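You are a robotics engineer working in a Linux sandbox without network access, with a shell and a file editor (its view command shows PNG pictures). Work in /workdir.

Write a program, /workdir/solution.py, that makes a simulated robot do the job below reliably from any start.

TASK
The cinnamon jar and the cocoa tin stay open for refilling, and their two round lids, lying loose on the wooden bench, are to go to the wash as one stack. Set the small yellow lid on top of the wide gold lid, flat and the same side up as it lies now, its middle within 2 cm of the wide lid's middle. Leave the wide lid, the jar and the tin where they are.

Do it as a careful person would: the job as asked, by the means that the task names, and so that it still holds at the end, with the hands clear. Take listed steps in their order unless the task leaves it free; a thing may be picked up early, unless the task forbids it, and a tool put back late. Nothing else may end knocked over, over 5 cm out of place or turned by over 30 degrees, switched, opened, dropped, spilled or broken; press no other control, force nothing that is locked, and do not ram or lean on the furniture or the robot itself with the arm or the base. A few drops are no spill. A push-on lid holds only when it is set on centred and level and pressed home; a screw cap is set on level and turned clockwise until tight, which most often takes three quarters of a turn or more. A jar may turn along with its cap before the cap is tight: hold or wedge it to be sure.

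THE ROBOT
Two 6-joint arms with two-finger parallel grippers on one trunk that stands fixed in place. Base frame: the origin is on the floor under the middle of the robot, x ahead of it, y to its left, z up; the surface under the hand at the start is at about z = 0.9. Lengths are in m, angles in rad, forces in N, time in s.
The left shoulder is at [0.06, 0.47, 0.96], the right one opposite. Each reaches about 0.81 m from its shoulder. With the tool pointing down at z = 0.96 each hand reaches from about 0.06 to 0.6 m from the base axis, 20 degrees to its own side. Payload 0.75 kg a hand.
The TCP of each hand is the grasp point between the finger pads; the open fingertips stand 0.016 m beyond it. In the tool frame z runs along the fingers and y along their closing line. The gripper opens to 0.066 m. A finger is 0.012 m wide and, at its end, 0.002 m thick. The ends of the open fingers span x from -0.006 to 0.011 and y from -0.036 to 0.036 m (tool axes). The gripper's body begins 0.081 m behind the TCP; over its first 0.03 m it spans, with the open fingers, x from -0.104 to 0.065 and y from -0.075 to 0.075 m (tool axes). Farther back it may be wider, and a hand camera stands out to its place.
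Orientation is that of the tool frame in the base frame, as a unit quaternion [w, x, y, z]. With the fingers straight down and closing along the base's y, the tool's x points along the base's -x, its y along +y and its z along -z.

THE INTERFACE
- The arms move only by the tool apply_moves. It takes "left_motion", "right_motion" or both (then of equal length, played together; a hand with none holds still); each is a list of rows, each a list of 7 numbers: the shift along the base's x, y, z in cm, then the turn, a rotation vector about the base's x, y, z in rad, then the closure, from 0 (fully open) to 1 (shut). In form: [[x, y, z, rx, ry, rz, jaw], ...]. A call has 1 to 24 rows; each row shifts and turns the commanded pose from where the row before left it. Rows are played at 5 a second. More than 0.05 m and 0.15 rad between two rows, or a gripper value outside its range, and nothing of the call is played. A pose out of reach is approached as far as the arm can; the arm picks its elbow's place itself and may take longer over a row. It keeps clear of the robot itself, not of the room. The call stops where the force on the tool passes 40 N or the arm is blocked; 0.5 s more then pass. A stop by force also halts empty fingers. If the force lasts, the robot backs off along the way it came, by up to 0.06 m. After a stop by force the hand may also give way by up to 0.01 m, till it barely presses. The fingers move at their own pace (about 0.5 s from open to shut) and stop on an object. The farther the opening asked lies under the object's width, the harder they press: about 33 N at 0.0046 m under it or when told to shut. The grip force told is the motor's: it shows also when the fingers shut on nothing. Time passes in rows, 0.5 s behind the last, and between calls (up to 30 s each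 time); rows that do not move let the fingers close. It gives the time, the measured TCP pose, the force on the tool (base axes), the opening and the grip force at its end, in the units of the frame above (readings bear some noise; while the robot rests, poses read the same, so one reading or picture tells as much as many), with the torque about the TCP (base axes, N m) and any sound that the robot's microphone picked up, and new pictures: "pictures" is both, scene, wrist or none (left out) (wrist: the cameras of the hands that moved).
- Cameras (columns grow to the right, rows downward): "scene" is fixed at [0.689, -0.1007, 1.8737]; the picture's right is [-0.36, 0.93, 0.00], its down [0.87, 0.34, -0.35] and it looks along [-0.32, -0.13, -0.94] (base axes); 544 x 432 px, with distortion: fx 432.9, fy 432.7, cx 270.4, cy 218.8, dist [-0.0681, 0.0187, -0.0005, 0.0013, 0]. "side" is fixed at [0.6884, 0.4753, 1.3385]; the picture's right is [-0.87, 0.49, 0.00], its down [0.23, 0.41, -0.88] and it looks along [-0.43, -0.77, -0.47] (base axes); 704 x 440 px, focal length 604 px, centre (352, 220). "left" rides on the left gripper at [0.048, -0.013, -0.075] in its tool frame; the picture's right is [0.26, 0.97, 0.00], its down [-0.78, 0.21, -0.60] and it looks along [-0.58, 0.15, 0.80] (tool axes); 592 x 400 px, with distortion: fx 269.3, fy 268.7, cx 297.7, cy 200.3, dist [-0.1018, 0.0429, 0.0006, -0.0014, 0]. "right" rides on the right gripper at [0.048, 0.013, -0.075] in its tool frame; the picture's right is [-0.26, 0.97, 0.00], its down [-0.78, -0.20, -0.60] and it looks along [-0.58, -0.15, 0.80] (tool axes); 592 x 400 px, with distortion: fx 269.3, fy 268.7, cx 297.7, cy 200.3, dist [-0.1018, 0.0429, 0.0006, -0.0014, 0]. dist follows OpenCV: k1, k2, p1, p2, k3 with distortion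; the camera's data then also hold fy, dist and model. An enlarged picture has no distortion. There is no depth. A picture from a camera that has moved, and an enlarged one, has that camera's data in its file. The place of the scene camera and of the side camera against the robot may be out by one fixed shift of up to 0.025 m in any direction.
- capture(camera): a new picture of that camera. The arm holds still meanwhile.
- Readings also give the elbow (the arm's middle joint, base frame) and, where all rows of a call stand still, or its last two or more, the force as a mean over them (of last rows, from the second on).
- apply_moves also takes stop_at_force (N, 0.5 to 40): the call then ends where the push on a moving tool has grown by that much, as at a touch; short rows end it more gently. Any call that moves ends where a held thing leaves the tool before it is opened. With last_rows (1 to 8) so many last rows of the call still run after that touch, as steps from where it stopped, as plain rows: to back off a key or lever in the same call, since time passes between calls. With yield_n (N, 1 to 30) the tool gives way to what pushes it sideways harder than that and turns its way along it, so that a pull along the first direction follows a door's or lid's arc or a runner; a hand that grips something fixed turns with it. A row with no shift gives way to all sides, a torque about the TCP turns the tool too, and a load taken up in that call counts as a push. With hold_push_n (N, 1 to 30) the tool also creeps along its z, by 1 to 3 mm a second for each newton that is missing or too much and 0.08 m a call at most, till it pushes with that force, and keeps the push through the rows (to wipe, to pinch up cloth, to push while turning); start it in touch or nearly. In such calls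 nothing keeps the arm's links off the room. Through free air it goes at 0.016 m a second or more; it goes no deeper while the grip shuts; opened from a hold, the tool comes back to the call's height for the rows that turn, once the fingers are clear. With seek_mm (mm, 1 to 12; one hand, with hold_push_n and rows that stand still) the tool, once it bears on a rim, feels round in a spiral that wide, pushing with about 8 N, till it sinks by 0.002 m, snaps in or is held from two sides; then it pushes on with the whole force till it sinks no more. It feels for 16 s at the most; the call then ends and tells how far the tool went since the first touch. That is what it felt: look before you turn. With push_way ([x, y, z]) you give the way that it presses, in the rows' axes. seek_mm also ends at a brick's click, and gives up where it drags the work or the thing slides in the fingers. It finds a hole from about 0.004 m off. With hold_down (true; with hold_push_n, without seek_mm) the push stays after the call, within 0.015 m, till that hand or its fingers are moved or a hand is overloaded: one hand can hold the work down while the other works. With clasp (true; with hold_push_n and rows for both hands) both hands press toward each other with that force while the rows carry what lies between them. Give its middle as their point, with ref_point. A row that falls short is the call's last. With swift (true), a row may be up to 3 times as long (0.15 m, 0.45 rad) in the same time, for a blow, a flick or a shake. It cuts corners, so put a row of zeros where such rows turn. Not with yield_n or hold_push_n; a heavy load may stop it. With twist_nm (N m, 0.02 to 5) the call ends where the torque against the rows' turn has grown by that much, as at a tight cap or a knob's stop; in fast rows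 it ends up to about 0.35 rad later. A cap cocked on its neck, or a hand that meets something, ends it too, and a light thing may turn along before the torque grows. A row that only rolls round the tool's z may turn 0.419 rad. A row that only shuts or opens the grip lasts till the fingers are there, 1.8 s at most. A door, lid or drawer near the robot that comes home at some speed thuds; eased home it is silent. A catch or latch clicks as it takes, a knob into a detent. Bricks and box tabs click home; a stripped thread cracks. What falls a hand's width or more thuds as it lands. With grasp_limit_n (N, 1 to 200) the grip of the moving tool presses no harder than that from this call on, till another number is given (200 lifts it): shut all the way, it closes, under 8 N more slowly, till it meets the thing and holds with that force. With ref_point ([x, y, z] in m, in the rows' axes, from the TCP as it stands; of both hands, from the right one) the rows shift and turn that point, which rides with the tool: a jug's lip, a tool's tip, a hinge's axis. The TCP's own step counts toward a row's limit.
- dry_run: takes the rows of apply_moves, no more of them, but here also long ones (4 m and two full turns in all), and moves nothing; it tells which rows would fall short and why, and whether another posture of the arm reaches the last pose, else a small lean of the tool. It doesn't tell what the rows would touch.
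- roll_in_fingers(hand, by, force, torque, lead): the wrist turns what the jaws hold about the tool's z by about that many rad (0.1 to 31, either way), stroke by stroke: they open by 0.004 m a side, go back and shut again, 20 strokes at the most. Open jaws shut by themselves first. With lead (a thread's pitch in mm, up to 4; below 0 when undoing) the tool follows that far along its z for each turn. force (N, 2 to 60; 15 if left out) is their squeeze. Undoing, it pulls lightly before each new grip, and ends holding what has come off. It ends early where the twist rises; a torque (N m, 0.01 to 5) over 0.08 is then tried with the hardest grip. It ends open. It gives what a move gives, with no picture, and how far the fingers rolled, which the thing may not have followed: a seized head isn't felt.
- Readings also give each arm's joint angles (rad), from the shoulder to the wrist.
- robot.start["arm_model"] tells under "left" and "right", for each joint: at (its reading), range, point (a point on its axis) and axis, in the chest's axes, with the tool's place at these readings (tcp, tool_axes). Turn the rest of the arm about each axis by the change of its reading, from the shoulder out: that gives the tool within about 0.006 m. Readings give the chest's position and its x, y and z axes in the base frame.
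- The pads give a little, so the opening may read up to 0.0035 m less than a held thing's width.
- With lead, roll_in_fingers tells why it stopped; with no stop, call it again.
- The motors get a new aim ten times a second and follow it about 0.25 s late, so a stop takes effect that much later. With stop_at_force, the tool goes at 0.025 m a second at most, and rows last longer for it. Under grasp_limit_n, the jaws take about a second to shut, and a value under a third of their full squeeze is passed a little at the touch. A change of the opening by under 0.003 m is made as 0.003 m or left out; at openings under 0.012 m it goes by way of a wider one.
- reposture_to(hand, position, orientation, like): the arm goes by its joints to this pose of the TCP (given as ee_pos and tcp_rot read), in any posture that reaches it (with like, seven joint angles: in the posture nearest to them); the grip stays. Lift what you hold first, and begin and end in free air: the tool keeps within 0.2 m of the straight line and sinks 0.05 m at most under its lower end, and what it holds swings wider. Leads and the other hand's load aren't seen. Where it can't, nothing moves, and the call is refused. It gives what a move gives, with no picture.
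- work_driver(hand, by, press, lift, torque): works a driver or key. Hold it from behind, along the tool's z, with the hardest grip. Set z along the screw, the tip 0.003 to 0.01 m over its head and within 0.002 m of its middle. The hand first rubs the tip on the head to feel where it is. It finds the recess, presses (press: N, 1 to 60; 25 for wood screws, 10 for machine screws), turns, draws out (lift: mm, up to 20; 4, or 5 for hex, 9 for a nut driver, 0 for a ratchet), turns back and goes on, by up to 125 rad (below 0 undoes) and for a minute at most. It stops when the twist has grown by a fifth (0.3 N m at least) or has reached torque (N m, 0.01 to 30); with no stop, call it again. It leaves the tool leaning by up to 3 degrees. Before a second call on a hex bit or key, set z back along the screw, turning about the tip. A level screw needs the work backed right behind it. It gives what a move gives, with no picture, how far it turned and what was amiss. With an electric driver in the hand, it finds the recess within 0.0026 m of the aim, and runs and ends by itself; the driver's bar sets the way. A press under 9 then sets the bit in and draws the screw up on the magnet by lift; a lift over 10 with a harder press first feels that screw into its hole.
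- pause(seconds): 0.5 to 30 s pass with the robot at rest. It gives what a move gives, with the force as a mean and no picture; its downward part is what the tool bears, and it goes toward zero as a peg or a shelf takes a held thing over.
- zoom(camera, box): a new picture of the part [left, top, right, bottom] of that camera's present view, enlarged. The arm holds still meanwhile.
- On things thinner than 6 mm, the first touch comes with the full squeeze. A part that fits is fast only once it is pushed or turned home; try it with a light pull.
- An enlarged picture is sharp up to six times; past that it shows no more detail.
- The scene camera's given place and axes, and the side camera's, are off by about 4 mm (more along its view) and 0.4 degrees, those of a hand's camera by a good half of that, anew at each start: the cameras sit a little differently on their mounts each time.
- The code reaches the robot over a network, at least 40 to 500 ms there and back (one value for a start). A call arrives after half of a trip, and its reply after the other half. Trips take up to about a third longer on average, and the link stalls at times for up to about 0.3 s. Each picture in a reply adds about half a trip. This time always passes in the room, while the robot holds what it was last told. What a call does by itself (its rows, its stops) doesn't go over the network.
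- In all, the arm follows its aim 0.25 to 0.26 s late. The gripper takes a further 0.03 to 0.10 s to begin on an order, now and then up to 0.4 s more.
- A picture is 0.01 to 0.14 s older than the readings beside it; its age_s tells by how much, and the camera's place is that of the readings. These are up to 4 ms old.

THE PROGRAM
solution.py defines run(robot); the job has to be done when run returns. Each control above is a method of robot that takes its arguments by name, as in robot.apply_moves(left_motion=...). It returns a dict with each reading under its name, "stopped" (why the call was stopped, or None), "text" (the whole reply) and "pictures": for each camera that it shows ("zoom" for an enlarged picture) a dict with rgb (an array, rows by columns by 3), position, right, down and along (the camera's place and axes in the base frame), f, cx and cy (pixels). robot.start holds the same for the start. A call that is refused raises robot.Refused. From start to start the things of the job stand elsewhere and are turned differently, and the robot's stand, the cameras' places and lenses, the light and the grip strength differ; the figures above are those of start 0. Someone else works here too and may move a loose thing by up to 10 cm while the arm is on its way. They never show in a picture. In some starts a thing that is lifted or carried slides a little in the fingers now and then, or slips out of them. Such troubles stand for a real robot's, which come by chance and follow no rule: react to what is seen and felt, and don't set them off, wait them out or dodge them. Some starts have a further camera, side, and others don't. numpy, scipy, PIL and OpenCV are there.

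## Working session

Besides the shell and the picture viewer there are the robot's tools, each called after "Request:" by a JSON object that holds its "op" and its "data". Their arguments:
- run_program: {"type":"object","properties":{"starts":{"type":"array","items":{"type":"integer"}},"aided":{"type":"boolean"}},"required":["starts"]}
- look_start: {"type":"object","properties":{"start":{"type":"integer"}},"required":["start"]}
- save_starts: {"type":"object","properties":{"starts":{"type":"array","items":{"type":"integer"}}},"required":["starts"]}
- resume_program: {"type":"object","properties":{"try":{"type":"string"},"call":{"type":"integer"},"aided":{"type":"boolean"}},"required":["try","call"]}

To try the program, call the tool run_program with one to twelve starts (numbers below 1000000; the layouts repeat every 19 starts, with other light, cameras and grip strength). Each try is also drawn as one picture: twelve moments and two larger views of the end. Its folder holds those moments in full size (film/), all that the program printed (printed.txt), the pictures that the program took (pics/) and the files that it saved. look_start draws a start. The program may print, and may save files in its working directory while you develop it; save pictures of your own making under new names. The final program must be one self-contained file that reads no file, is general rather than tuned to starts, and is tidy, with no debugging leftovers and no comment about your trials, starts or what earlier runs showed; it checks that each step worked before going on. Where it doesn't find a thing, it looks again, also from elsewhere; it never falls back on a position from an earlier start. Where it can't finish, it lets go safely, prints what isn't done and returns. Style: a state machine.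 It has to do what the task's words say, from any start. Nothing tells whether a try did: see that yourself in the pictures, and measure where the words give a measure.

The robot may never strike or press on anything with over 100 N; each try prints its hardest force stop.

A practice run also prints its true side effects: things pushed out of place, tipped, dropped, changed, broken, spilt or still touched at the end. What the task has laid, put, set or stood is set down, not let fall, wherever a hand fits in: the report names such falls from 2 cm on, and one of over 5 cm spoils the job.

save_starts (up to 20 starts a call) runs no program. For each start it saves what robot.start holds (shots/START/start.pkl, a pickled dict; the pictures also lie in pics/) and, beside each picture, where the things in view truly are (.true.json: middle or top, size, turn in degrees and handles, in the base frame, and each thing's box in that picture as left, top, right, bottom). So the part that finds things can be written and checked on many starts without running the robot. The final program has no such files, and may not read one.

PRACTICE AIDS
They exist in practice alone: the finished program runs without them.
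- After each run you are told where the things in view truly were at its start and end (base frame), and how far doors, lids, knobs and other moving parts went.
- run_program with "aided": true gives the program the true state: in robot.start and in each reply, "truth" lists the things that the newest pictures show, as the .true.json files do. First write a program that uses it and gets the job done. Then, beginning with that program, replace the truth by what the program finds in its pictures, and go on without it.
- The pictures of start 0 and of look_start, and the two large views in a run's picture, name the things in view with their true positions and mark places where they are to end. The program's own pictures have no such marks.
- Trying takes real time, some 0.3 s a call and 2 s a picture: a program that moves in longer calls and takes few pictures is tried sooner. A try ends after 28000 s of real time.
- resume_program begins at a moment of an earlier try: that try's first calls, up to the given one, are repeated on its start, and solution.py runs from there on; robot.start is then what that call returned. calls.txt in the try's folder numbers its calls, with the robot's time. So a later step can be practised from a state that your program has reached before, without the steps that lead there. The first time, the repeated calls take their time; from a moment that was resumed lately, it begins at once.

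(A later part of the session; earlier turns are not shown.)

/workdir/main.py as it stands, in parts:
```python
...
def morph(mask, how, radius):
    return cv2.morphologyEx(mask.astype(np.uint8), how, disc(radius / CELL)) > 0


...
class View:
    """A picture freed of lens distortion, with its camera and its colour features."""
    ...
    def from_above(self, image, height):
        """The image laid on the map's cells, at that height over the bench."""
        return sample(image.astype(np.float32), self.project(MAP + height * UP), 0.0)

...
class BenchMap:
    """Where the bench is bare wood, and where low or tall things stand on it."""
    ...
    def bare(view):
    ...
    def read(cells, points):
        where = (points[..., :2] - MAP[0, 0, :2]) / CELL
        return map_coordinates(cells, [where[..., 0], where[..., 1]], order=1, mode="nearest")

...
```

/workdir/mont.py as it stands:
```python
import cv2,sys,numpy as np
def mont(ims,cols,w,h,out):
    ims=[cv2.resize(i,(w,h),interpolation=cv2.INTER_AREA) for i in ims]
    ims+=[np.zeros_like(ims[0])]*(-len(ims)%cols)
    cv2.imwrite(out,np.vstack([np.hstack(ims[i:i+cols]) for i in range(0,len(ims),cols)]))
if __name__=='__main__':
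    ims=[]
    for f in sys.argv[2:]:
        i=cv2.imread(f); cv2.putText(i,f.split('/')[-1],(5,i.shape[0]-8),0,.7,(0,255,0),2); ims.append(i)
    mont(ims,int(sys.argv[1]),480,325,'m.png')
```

View /workdir/m.png

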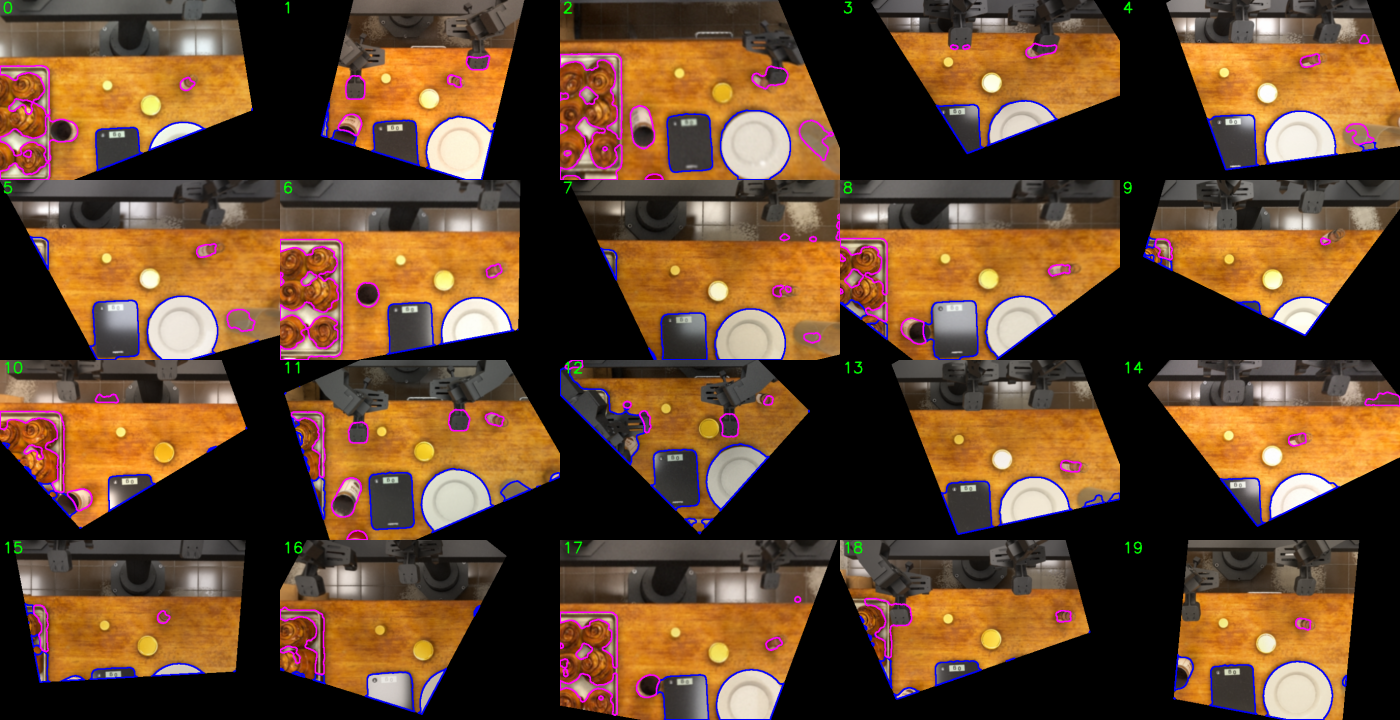

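Request:
{"op": "run_program", "data": {"starts": [3,4,5,6,8,9,10,11,16,18,17,5042]}}

```text
start 3: the program ran to its end; ended at 54 s after 41 calls; force stops 0; side effects: none; picture: runs/007_start3/film.png
truly, at the start (base frame, m): lid middle [0.4, -0.14, 0.909], turned -90.0 degrees; lid middle [0.48, 0.03, 0.909], turned -90.0 degrees; cinnamon jar middle [0.359, 0.191, 0.95], turned -21.0 degrees; cocoa tin middle [0.566, -0.27, 0.963], turned -48.0 degrees; cinnamon roll middle [0.411, -0.449, 0.931]; utensil drawer middle [0.471, 0.05, 0.765], slid to 0.0 (shut 0.0, open 0.38); kitchen scale tare button middle [0.597, -0.159, 0.919], slid to -0.0 (shut 0.0, open 0.002); cinnamon roll middle [0.544, -0.446, 0.932]; kitchen scale middle [0.68, -0.1, 0.909], turned -87.0 degrees; dinner plate middle [0.685, 0.155, 0.912], turned -90.0 degrees; cinnamon roll middle [0.419, -0.568, 0.93]
truly, at the end (base frame, m): lid middle [0.478, 0.027, 0.927], turned -85.0 degrees; lid middle [0.48, 0.03, 0.909], turned -90.0 degrees; cinnamon roll middle [0.411, -0.449, 0.931]; cinnamon roll middle [0.419, -0.568, 0.93]; cinnamon jar middle [0.359, 0.191, 0.95], turned -21.0 degrees; cinnamon roll middle [0.544, -0.446, 0.932]; cinnamon roll middle [0.415, -0.695, 0.932]; cinnamon roll middle [0.542, -0.568, 0.929]; cocoa tin middle [0.566, -0.27, 0.963], turned -48.0 degrees; dial middle [0.59, 0.55, 0.948], turned to 0.0 degrees (shut 0.0, open 355.0); kitchen timer middle [0.59, 0.55, 0.917], turned -80.0 degrees; measuring jug middle [0.64, 0.4, 0.972], turned 110.0 degrees; cinnamon roll middle [0.549, -0.682, 0.933]
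truly, parts that move: utensil drawer slides from 0 (shut) to 380 (open) mm: 0 at the start, 0 to 0 on the way, 0 at the end; kitchen scale tare button slides from 0 (shut) to 2 (open) mm: -0 at the start, -0 to -0 on the way, -0 at the end; dial turns from 0 (shut) to 355 (open) degrees: 0 at the start, 0 to 0 on the way, 0 at the end
The lids are stacked, 5 mm off centre.

start 4: the program ran to its end; ended at 60 s after 42 calls; force stops 0; side effects: none; picture: runs/007_start4/film.png
truly, at the start (base frame, m): lid middle [0.45, -0.14, 0.909], turned -90.0 degrees; lid middle [0.53, 0.03, 0.909], turned -90.0 degrees; cinnamon jar middle [0.404, 0.186, 0.95], turned 156.0 degrees; cocoa tin middle [0.595, -0.296, 0.963], turned -150.0 degrees; cinnamon roll middle [0.461, -0.449, 0.931]; utensil drawer middle [0.521, 0.05, 0.765], slid to 0.0 (shut 0.0, open 0.38); kitchen scale tare button middle [0.647, -0.159, 0.919], slid to -0.0 (shut 0.0, open 0.002); cinnamon roll middle [0.594, -0.446, 0.932]
truly, at the end (base frame, m): lid middle [0.528, 0.028, 0.927], turned -85.0 degrees; lid middle [0.53, 0.029, 0.909], turned -90.0 degrees; cinnamon roll middle [0.461, -0.449, 0.931]; cinnamon roll middle [0.469, -0.568, 0.93]; cinnamon jar middle [0.404, 0.186, 0.95], turned 156.0 degrees; cinnamon roll middle [0.594, -0.446, 0.932]; cinnamon roll middle [0.465, -0.695, 0.932]; cocoa tin middle [0.595, -0.296, 0.963], turned -150.0 degrees; cinnamon roll middle [0.592, -0.568, 0.929]; dial middle [0.64, 0.55, 0.948], turned to 0.0 degrees (shut 0.0, open 355.0)
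truly, parts that move: utensil drawer slides from 0 (shut) to 380 (open) mm: 0 at the start, 0 to 0 on the way, 0 at the end; kitchen scale tare button slides from 0 (shut) to 2 (open) mm: -0 at the start, -0 to -0 on the way, -0 at the end; dial turns from 0 (shut) to 355 (open) degrees: 0 at the start, 0 to 0 on the way, 0 at the end
The lids are stacked, 4 mm off centre.

start 5: the program ran to its end; ended at 58 s after 42 calls; force stops 0; side effects: none; picture: runs/007_start5/film.png
truly, at the start (base frame, m): lid middle [0.45, -0.14, 0.909], turned -90.0 degrees; lid middle [0.53, 0.03, 0.909], turned -90.0 degrees; cinnamon roll middle [0.455, -0.817, 0.929]; cinnamon roll middle [0.465, -0.695, 0.932]; cinnamon jar middle [0.421, 0.242, 0.95], turned 0.0 degrees; cinnamon roll middle [0.469, -0.568, 0.93]; cinnamon roll middle [0.452, -0.961, 0.929]; cinnamon roll middle [0.599, -0.682, 0.933]; cinnamon roll middle [0.603, -0.831, 0.929]; sheet pan middle [0.6, -0.7, 0.912], turned -90.0 degrees; baking paper middle [0.605, -0.695, 0.902], its own corners [[0.402, -0.389, 0.902], [0.4, -1.0, 0.902], [0.807, -1.0, 0.902], [0.807, -0.389, 0.902]], 100% lying open; cinnamon roll middle [0.461, -0.449, 0.931]; cinnamon roll middle [0.592, -0.568, 0.929]; cinnamon roll middle [0.615, -0.946, 0.931]; utensil drawer middle [0.521, 0.05, 0.765], slid to 0.0 (shut 0.0, open 0.38); cinnamon roll middle [0.594, -0.446, 0.932]
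truly, at the end (base frame, m): lid middle [0.529, 0.031, 0.927], turned -84.0 degrees; lid middle [0.53, 0.03, 0.909], turned -90.0 degrees; cinnamon roll middle [0.461, -0.449, 0.931]; cinnamon jar middle [0.421, 0.242, 0.95], turned 0.0 degrees; cinnamon roll middle [0.469, -0.568, 0.93]; cinnamon roll middle [0.594, -0.446, 0.932]; cinnamon roll middle [0.465, -0.695, 0.932]; cinnamon roll middle [0.592, -0.568, 0.929]; dial middle [0.64, 0.55, 0.948], turned to 0.0 degrees (shut 0.0, open 355.0)
truly, parts that move: utensil drawer slides from 0 (shut) to 380 (open) mm: 0 at the start, 0 to 0 on the way, 0 at the end; dial turns from 0 (shut) to 355 (open) degrees: 0 at the start, 0 to 0 on the way, 0 at the end; kitchen scale tare button slides from 0 (shut) to 2 (open) mm: -0 at the start, -0 to -0 on the way, -0 at the end
The lids are stacked, 1 mm off centre.

start 6: the program ran to its end; ended at 68 s after 41 calls; force stops 0; side effects: none; picture: runs/007_start6/film.png
truly, at the start (base frame, m): lid middle [0.45, -0.09, 0.909], turned -90.0 degrees; lid middle [0.53, 0.08, 0.909], turned -90.0 degrees; cinnamon roll middle [0.455, -0.767, 0.929]; cinnamon roll middle [0.465, -0.645, 0.932]; cinnamon roll middle [0.452, -0.911, 0.929]; cinnamon roll middle [0.469, -0.518, 0.93]; cinnamon roll middle [0.603, -0.781, 0.929]; cinnamon roll middle [0.599, -0.632, 0.933]; cinnamon jar middle [0.495, 0.267, 0.95], turned -175.0 degrees; sheet pan middle [0.6, -0.65, 0.912], turned -90.0 degrees; baking paper middle [0.605, -0.645, 0.902], its own corners [[0.402, -0.339, 0.902], [0.4, -0.95, 0.902], [0.807, -0.95, 0.902], [0.807, -0.339, 0.902]], 100% lying open; cinnamon roll middle [0.615, -0.896, 0.931]; cinnamon roll middle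 [0.592, -0.518, 0.929]; cinnamon roll middle [0.461, -0.399, 0.931]; cinnamon roll middle [0.726, -0.765, 0.928]; utensil drawer middle [0.521, 0.1, 0.765], slid to 0.0 (shut 0.0, open 0.38)
truly, at the end (base frame, m): lid middle [0.528, 0.078, 0.927], turned -74.0 degrees; lid middle [0.53, 0.08, 0.909], turned -90.0 degrees; cinnamon roll middle [0.461, -0.399, 0.931]; cinnamon roll middle [0.469, -0.518, 0.93]; cinnamon jar middle [0.495, 0.267, 0.95], turned -175.0 degrees; cinnamon roll middle [0.465, -0.645, 0.932]; cinnamon roll middle [0.594, -0.397, 0.932]; cinnamon roll middle [0.592, -0.518, 0.929]; cocoa tin middle [0.594, -0.219, 0.963], turned -45.0 degrees; cinnamon roll middle [0.599, -0.632, 0.933]
truly, parts that move: utensil drawer slides from 0 (shut) to 380 (open) mm: 0 at the start, 0 to 0 on the way, 0 at the end; kitchen scale tare button slides from 0 (shut) to 2 (open) mm: -0 at the start, -0 to -0 on the way, -0 at the end
The lids are stacked, 2 mm off centre.

start 8: the program ran to its end; ended at 154 s after 104 calls; force stops 0; side effects: none; picture: runs/007_start8/film.png
truly, at the start (base frame, m): lid middle [0.45, -0.14, 0.909], turned -90.0 degrees; lid middle [0.53, 0.03, 0.909], turned -90.0 degrees; cinnamon roll middle [0.465, -0.695, 0.932]; cinnamon roll middle [0.455, -0.817, 0.929]; cinnamon roll middle [0.469, -0.568, 0.93]; cinnamon roll middle [0.452, -0.961, 0.929]; cinnamon roll middle [0.599, -0.682, 0.933]; sheet pan middle [0.6, -0.7, 0.912], turned -90.0 degrees; cinnamon roll middle [0.603, -0.831, 0.929]; cinnamon jar middle [0.499, 0.296, 0.95], turned -89.0 degrees; baking paper middle [0.605, -0.695, 0.902], its own corners [[0.402, -0.389, 0.902], [0.4, -1.0, 0.902], [0.807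, -1.0, 0.902], [0.807, -0.389, 0.902]], 100% lying open; cinnamon roll middle [0.461, -0.449, 0.931]; cinnamon roll middle [0.592, -0.568, 0.929]; utensil drawer middle [0.521, 0.05, 0.765], slid to 0.0 (shut 0.0, open 0.38); cinnamon roll middle [0.615, -0.946, 0.931]; cinnamon roll middle [0.594, -0.447, 0.932]
truly, at the end (base frame, m): lid middle [0.527, 0.03, 0.927], turned -90.0 degrees; lid middle [0.533, 0.028, 0.909], turned -90.0 degrees; cinnamon roll middle [0.461, -0.449, 0.931]; cinnamon roll middle [0.469, -0.568, 0.93]; cinnamon jar middle [0.499, 0.296, 0.95], turned -89.0 degrees; cinnamon roll middle [0.594, -0.447, 0.932]; cinnamon roll middle [0.465, -0.695, 0.932]; cinnamon roll middle [0.592, -0.568, 0.929]
truly, parts that move: utensil drawer slides from 0 (shut) to 380 (open) mm: 0 at the start, 0 to 0 on the way, 0 at the end; dial turns from 0 (shut) to 355 (open) degrees: 0 at the start, 0 to 0 on the way, 0 at the end; kitchen scale tare button slides from 0 (shut) to 2 (open) mm: -0 at the start, -0 to -0 on the way, -0 at the end; induction plate heat dial turns from 210 (shut) to 0 (open) degrees: 210 at the start, 210 to 210 on the way, 210 at the end
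Setback: something on the bench has moved.
Setback: something on the bench has moved.
Setback: something on the bench has moved.
Setback: something on the bench has moved.
Setback: something on the bench has moved.
Setback: something on the bench has moved.
The lids are stacked, 5 mm off centre.

start 9: the program ran to its end; ended at 67 s after 47 calls; force stops 0; side effects: none; picture: runs/007_start9/film.png
truly, at the start (base frame, m): lid middle [0.45, -0.14, 0.909], turned -90.0 degrees; lid middle [0.53, 0.03, 0.909], turned -90.0 degrees; cinnamon jar middle [0.375, 0.245, 0.95], turned -91.0 degrees; cinnamon roll middle [0.461, -0.449, 0.931]; kitchen scale tare button middle [0.647, -0.159, 0.919], slid to -0.0 (shut 0.0, open 0.002); cocoa tin middle [0.686, -0.281, 0.963], turned 96.0 degrees; utensil drawer middle [0.521, 0.05, 0.765], slid to 0.0 (shut 0.0, open 0.38); cinnamon roll middle [0.594, -0.446, 0.932]; kitchen scale middle [0.73, -0.1, 0.909], turned -87.0 degrees
truly, at the end (base frame, m): lid middle [0.529, 0.027, 0.927], turned -84.0 degrees; lid middle [0.53, 0.03, 0.909], turned -90.0 degrees; cinnamon roll middle [0.461, -0.449, 0.931]; cinnamon jar middle [0.375, 0.245, 0.95], turned -91.0 degrees; cinnamon roll middle [0.469, -0.568, 0.93]; cinnamon roll middle [0.594, -0.446, 0.932]; cinnamon roll middle [0.465, -0.695, 0.932]; cinnamon roll middle [0.592, -0.568, 0.929]
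truly, parts that move: kitchen scale tare button slides from 0 (shut) to 2 (open) mm: -0 at the start, -0 to -0 on the way, -0 at the end; utensil drawer slides from 0 (shut) to 380 (open) mm: 0 at the start, 0 to 0 on the way, 0 at the end; dial turns from 0 (shut) to 355 (open) degrees: 0 at the start, 0 to 0 on the way, 0 at the end; induction plate heat dial turns from 210 (shut) to 0 (open) degrees: 210 at the start, 210 to 210 on the way, 210 at the end
The lids are stacked, 3 mm off centre.

start 10: the program ran to its end; ended at 52 s after 43 calls; force stops 0; side effects: none; picture: runs/007_start10/film.png
truly, at the start (base frame, m): lid middle [0.45, -0.09, 0.909], turned -90.0 degrees; lid middle [0.53, 0.08, 0.909], turned -90.0 degrees; cinnamon roll middle [0.461, -0.399, 0.931]; cinnamon jar middle [0.531, 0.276, 0.95], turned -1.0 degrees; kitchen scale tare button middle [0.647, -0.11, 0.919], slid to -0.0 (shut 0.0, open 0.002); cinnamon roll middle [0.594, -0.397, 0.932]; cinnamon roll middle [0.469, -0.518, 0.93]; utensil drawer middle [0.521, 0.1, 0.765], slid to 0.0 (shut 0.0, open 0.38); cocoa tin middle [0.716, -0.247, 0.963], turned 58.0 degrees
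truly, at the end (base frame, m): lid middle [0.535, 0.082, 0.927], turned -65.0 degrees; lid middle [0.53, 0.08, 0.909], turned -90.0 degrees; cinnamon roll middle [0.461, -0.399, 0.931]; cinnamon roll middle [0.469, -0.518, 0.93]; cinnamon jar middle [0.531, 0.276, 0.95], turned -1.0 degrees; cinnamon roll middle [0.465, -0.645, 0.932]; cinnamon roll middle [0.594, -0.397, 0.932]; cinnamon roll middle [0.592, -0.518, 0.929]; cinnamon roll middle [0.455, -0.767, 0.929]; cinnamon roll middle [0.599, -0.632, 0.933]
truly, parts that move: kitchen scale tare button slides from 0 (shut) to 2 (open) mm: -0 at the start, -0 to -0 on the way, -0 at the end; utensil drawer slides from 0 (shut) to 380 (open) mm: 0 at the start, 0 to 0 on the way, 0 at the end
The lids are stacked, 6 mm off centre.

start 11: the program ran to its end; ended at 52 s after 42 calls; force stops 0; side effects: none; picture: runs/007_start11/film.png
truly, at the start (base frame, m): lid middle [0.45, -0.14, 0.909], turned -90.0 degrees; lid middle [0.53, 0.03, 0.909], turned -90.0 degrees; cinnamon jar middle [0.399, 0.304, 0.95], turned 47.0 degrees; cinnamon roll middle [0.461, -0.449, 0.931]; kitchen scale tare button middle [0.647, -0.159, 0.919], slid to -0.0 (shut 0.0, open 0.002); utensil drawer middle [0.521, 0.05, 0.765], slid to 0.0 (shut 0.0, open 0.38); cocoa tin middle [0.683, -0.264, 0.963], turned -139.0 degrees; cinnamon roll middle [0.594, -0.446, 0.932]; cinnamon roll middle [0.469, -0.568, 0.93]
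truly, at the end (base frame, m): lid middle [0.527, 0.028, 0.927], turned -83.0 degrees; lid middle [0.531, 0.031, 0.909], turned -90.0 degrees; cinnamon jar middle [0.399, 0.304, 0.95], turned 47.0 degrees; cinnamon roll middle [0.461, -0.449, 0.931]; cinnamon roll middle [0.469, -0.568, 0.93]; cinnamon roll middle [0.594, -0.446, 0.932]; cinnamon roll middle [0.465, -0.695, 0.932]; cinnamon roll middle [0.592, -0.568, 0.929]; dial middle [0.64, 0.55, 0.948], turned to 0.0 degrees (shut 0.0, open 355.0)
truly, parts that move: kitchen scale tare button slides from 0 (shut) to 2 (open) mm: -0 at the start, -0 to -0 on the way, -0 at the end; utensil drawer slides from 0 (shut) to 380 (open) mm: 0 at the start, 0 to 0 on the way, 0 at the end; dial turns from 0 (shut) to 355 (open) degrees: 0 at the start, 0 to 0 on the way, 0 at the end
The lids are stacked, 6 mm off centre.

start 16: the program ran to its end; ended at 57 s after 42 calls; force stops 0; side effects: none; picture: runs/007_start16/film.png
truly, at the start (base frame, m): lid middle [0.5, -0.14, 0.909], turned -90.0 degrees; lid middle [0.58, 0.03, 0.909], turned -90.0 degrees; cinnamon jar middle [0.433, 0.252, 0.95], turned -106.0 degrees; cinnamon roll middle [0.511, -0.449, 0.931]; utensil drawer middle [0.571, 0.05, 0.765], slid to 0.0 (shut 0.0, open 0.38); kitchen scale tare button middle [0.697, -0.16, 0.919], slid to -0.0 (shut 0.0, open 0.002)
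truly, at the end (base frame, m): lid middle [0.578, 0.03, 0.927], turned -84.0 degrees; lid middle [0.58, 0.03, 0.909], turned -90.0 degrees; cinnamon jar middle [0.433, 0.252, 0.95], turned -106.0 degrees; cinnamon roll middle [0.511, -0.449, 0.931]; cinnamon roll middle [0.519, -0.568, 0.93]; cinnamon roll middle [0.515, -0.695, 0.932]; cinnamon roll middle [0.644, -0.447, 0.932]
truly, parts that move: utensil drawer slides from 0 (shut) to 380 (open) mm: 0 at the start, 0 to 0 on the way, 0 at the end; kitchen scale tare button slides from 0 (shut) to 2 (open) mm: -0 at the start, -0 to -0 on the way, -0 at the end
The lids are stacked, 2 mm off centre.

start 18: the program ran to its end; ended at 53 s after 42 calls; force stops 0; side effects: none; picture: runs/007_start18/film.png
truly, at the start (base frame, m): lid middle [0.45, -0.14, 0.909], turned -90.0 degrees; lid middle [0.53, 0.03, 0.909], turned -90.0 degrees; cinnamon roll middle [0.461, -0.449, 0.931]; cinnamon jar middle [0.439, 0.305, 0.95], turned 163.0 degrees; kitchen scale tare button middle [0.647, -0.16, 0.919], slid to -0.0 (shut 0.0, open 0.002); cinnamon roll middle [0.594, -0.447, 0.932]; cinnamon roll middle [0.469, -0.568, 0.93]; utensil drawer middle [0.521, 0.05, 0.765], slid to 0.0 (shut 0.0, open 0.38); kitchen scale middle [0.73, -0.1, 0.909], turned -87.0 degrees; cinnamon roll middle [0.592, -0.568, 0.929]; cocoa tin middle [0.768, -0.296, 0.963], turned -110.0 degrees
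truly, at the end (base frame, m): lid middle [0.527, 0.029, 0.927], turned -83.0 degrees; lid middle [0.53, 0.03, 0.909], turned -90.0 degrees; cinnamon roll middle [0.461, -0.449, 0.931]; cinnamon jar middle [0.439, 0.305, 0.95], turned 163.0 degrees; cinnamon roll middle [0.469, -0.568, 0.93]; cinnamon roll middle [0.594, -0.447, 0.932]; cinnamon roll middle [0.465, -0.695, 0.932]; cinnamon roll middle [0.592, -0.568, 0.929]; dial middle [0.64, 0.55, 0.948], turned to 0.0 degrees (shut 0.0, open 355.0)
truly, parts that move: kitchen scale tare button slides from 0 (shut) to 2 (open) mm: -0 at the start, -0 to -0 on the way, -0 at the end; utensil drawer slides from 0 (shut) to 380 (open) mm: 0 at the start, 0 to 0 on the way, 0 at the end; dial turns from 0 (shut) to 355 (open) degrees: 0 at the start, 0 to 0 on the way, 0 at the end
The lids are stacked, 3 mm off centre.

start 17: the program ran to its end; ended at 58 s after 42 calls; force stops 0; side effects: none; picture: runs/007_start17/film.png
truly, at the start (base frame, m): lid middle [0.5, -0.09, 0.909], turned -90.0 degrees; lid middle [0.58, 0.08, 0.909], turned -90.0 degrees; cinnamon roll middle [0.505, -0.767, 0.929]; cinnamon roll middle [0.515, -0.645, 0.932]; cinnamon roll middle [0.502, -0.911, 0.929]; cinnamon jar middle [0.547, 0.289, 0.95], turned -179.0 degrees; cinnamon roll middle [0.519, -0.518, 0.93]; cinnamon roll middle [0.653, -0.781, 0.929]; cinnamon roll middle [0.649, -0.632, 0.933]; sheet pan middle [0.65, -0.65, 0.912], turned -90.0 degrees; baking paper middle [0.655, -0.645, 0.902], its own corners [[0.452, -0.339, 0.902], [0.45, -0.95, 0.902], [0.857, -0.95, 0.902], [0.857, -0.339, 0.902]], 100% lying open; cinnamon roll middle [0.511, -0.399, 0.931]; cinnamon roll middle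 [0.642, -0.518, 0.929]; cinnamon roll middle [0.665, -0.896, 0.931]; utensil drawer middle [0.571, 0.1, 0.765], slid to 0.0 (shut 0.0, open 0.38)
truly, at the end (base frame, m): lid middle [0.578, 0.082, 0.927], turned -76.0 degrees; lid middle [0.582, 0.078, 0.909], turned -90.0 degrees; cinnamon roll middle [0.511, -0.399, 0.931]; cinnamon roll middle [0.519, -0.518, 0.93]; cinnamon jar middle [0.547, 0.289, 0.95], turned -179.0 degrees; cinnamon roll middle [0.515, -0.645, 0.932]; cinnamon roll middle [0.644, -0.397, 0.932]; cinnamon roll middle [0.642, -0.518, 0.929]
truly, parts that move: utensil drawer slides from 0 (shut) to 380 (open) mm: 0 at the start, 0 to 0 on the way, 0 at the end; kitchen scale tare button slides from 0 (shut) to 2 (open) mm: -0 at the start, -0 to -0 on the way, -0 at the end
The lids are stacked, 4 mm off centre.

start 5042: the program crashed; ended at 13 s after 9 calls; force stops 0; side effects: none; picture: runs/007_start5042/film.png
truly, at the start (base frame, m): lid middle [0.5, -0.09, 0.909], turned -90.0 degrees; lid middle [0.58, 0.08, 0.909], turned -90.0 degrees; cinnamon roll middle [0.505, -0.767, 0.929]; cinnamon roll middle [0.515, -0.645, 0.932]; cinnamon roll middle [0.502, -0.911, 0.929]; cinnamon roll middle [0.519, -0.518, 0.93]; cinnamon roll middle [0.649, -0.632, 0.933]; cinnamon roll middle [0.653, -0.781, 0.929]; sheet pan middle [0.65, -0.65, 0.912], turned -90.0 degrees; baking paper middle [0.655, -0.645, 0.902], its own corners [[0.452, -0.339, 0.902], [0.45, -0.95, 0.902], [0.857, -0.95, 0.902], [0.857, -0.339, 0.902]], 100% lying open; cinnamon roll middle [0.511, -0.399, 0.931]; cinnamon roll middle [0.642, -0.518, 0.929]; cinnamon roll middle [0.665, -0.896, 0.931]; cinnamon jar middle [0.579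, 0.322, 0.95], turned -177.0 degrees; utensil drawer middle [0.571, 0.1, 0.765], slid to 0.0 (shut 0.0, open 0.38)
truly, at the end (base frame, m): lid middle [0.5, -0.09, 0.909], turned -90.0 degrees; lid middle [0.58, 0.08, 0.909], turned -90.0 degrees; cinnamon roll middle [0.511, -0.399, 0.931]; cinnamon roll middle [0.519, -0.518, 0.93]; cinnamon jar middle [0.579, 0.322, 0.95], turned -177.0 degrees; cinnamon roll middle [0.515, -0.645, 0.932]; cinnamon roll middle [0.644, -0.397, 0.932]; cinnamon roll middle [0.642, -0.518, 0.929]
truly, parts that move: utensil drawer slides from 0 (shut) to 380 (open) mm: 0 at the start, 0 to 0 on the way, 0 at the end
Traceback (most recent call last):
  File "solution.py", line 864, in run
    try: _run(_Rec(robot))
         ~~~~^^^^^^^^^^^^^
  File "solution.py", line 825, in run
    state = job.run()
  File "solution.py", line 590, in run
    state = getattr(self, state.name.lower())()
  File "solution.py", line 848, in f
    _OUT.append(name.upper()); t = _tm.process_time(); r = o(s)
                                                           ~^^^
  File "solution.py", line 672, in survey
    small_here, _ = self.find(camera, view, SMALL, wide_here)
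                    ~~~~~~~~~^^^^^^^^^^^^^^^^^^^^^^^^^^^^^^^^
  File "solution.py", line 617, in find
    lid = fit_lid(close, shape, Lid(top, UP), 0.012)
  File "solution.py", line 270, in fit_lid
    solution, seen, matched = max(map(refine, depths), key=merit)
                              ~~~^^^^^^^^^^^^^^^^^^^^^^^^^^^^^^^^
  File "solution.py", line 267, in merit
    return matched.sum() - 0.5 * seen.sum() - shape.mirrors * gold_outside[seen].sum()
                                                              ~~~~~~~~~~~~^^^^^^
IndexError: boolean index did not match indexed array along axis 0; size of axis is 96 but size of corresponding boolean axis is 60
```

```bash
cd /workdir && python3 - <<'EOF'
s=open('/workdir/main.py').read()
def rep(a,b):
    global s
    assert s.count(a)==1,(s.count(a),a)
    s=s.replace(a,b)
rep("- shape.mirrors * gold_outside[seen].sum()","- (gold_outside[seen].sum() if shape.mirrors else 0)")
open('/workdir/main.py','w').write(s)
EOF
cat > t11.py <<'EOF'
from main import *
import pickle,re,sys
from mont import mont
ims=[]
for a in sys.argv[1:]:
    n,s=a.split('_'); d=f'runs/{int(n):03d}_start{s}/'; L=pickle.load(open(d+'log.pkl','rb')); txt=open(d+'out.txt').read()
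    m=re.search(r' small \[(.*?)\] wide \[(.*?)\]',txt); sm,w=(np.array(m[k].split(),float) for k in(1,2))
    vs=[View(l[2]['pictures']['scene']) for l in L if l[0]=='capture' and l[1]['camera']=='scene'][:2]
    b=BenchMap(vs[0],sm,w)
    for v,m in ((vs[0],b.tall),(vs[1],morph((b.lids|b.tall)&b.bare(vs[1]),cv2.MORPH_OPEN,0.012))):
        im=np.dstack([v.from_above(v.rgb[...,k],.018) for k in(2,1,0)]).astype(np.uint8)
        cv2.drawContours(im,cv2.findContours(m.astype(np.uint8),cv2.RETR_LIST,cv2.CHAIN_APPROX_NONE)[0],-1,(255,0,255),1); ims.append(im)
mont(ims,2,550,355,'m.png')
EOF
python3 t11.py 7_8
cat > st.py <<'EOF'
# per-run statistics from out.txt
import re,sys,glob,numpy as np
for d in sorted(sum((glob.glob(f'runs/{int(a):03d}_*') for a in sys.argv[1:]),[])):
    t=open(d+'/out.txt').read()
    if 'CARRY' not in t or 'RELEASE' not in t: print(d[5:],'-'); continue
    c=t[t.rindex('CARRY'):t.rindex('RELEASE')]
    f=re.findall(r'W seen (\S+) sup (\S+) .*? d \[(.*?)\]',c); e=re.search(r'err \[(.*?)\] spare (\d+)',c); rel=re.findall(r'rel \[(.*?)\]',c)
    a=t[t.rindex('REACH'):t.rindex('GRIP')]; sf=[float(x) for x in re.findall(r'seen \S+ sup (\S+)',a)]
    F=max(map(int,re.findall(r' F(\d+) ',t)))
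    sp=lambda x:' '.join(x.split())
    print(d[5:],re.findall(r' (\w+) lean (\d+)',t)[-1],'Ssup',min(sf),'| d',sp(f[0][2]),'| errz',e[1].split()[2],'spare',e[2],'Wsup',min(x[1] for x in f),'seen',min(x[0] for x in f),'| gap0',rel[0].split()[-1],'end',sp(rel[-1]),'F',F)
EOF
python3 st.py 7
```

```text
007_start10 ('left', '37') Ssup 0.81 | d -0.2 0.5 -1.6 | errz -11.5 spare 110 Wsup 0.74 seen 0.50 | gap0 6.2 end -3. -1.9 0.1 -1.2 F 30
007_start11 ('right', '37') Ssup 0.92 | d 0.4 1.6 0.9 | errz 0.5 spare 41 Wsup 0.90 seen 0.52 | gap0 17.3 end 1.6 1.3 0. -1.2 F 29
007_start16 ('right', '46') Ssup 0.97 | d 1.6 1. 1.7 | errz 0.8 spare 38 Wsup 0.81 seen 0.52 | gap0 17.3 end -0.1 0.4 -0. -0.3 F 34
007_start17 ('left', '46') Ssup 0.78 | d -0.5 0.7 -1.7 | errz 14. spare 99 Wsup 0.85 seen 0.53 | gap0 32.8 end 2.5 -1.4 -0. -0.8 F 29
007_start18 ('right', '37') Ssup 0.92 | d -0.9 -1.1 1.5 | errz 2.8 spare 43 Wsup 0.84 seen 0.52 | gap0 19.3 end 1.2 -0.1 0. -1.6 F 29
007_start3 ('right', '28') Ssup 0.94 | d -2.9 -2.1 0.3 | errz -0.3 spare 46 Wsup 0.97 seen 0.48 | gap0 15.7 end 3. 1.2 -0.2 -1.7 F 27
007_start4 ('right', '37') Ssup 0.91 | d -3.5 1.3 1.2 | errz 0.7 spare 44 Wsup 0.90 seen 0.52 | gap0 16.5 end 0.4 -0.5 -0. -3.1 F 30
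007_start5 ('right', '37') Ssup 0.92 | d -2.5 0.5 1.2 | errz 1.4 spare 42 Wsup 0.77 seen 0.52 | gap0 17.5 end 1.5 -2. -0.1 -0.5 F 30
007_start5042 -
007_start6 ('left', '37') Ssup 0.84 | d 4.3 -0. 0.8 | errz -6.3 spare 107 Wsup 0.72 seen 0.53 | gap0 10.8 end -1. -0.5 0. -2. F 30
007_start8 ('left', '52') Ssup 0.91 | d -7.5 -1.2 3.5 | errz 11.1 spare 120 Wsup 0.85 seen 0.55 | gap0 23.8 end 4.3 -1.2 -0.3 0.3 F 33
007_start9 ('right', '40') Ssup 0.82 | d -3. 1. 1.3 | errz -1.4 spare 52 Wsup 0.79 seen 0.48 | gap0 14.2 end 1.3 0.6 -0. -2.3 F 30
```

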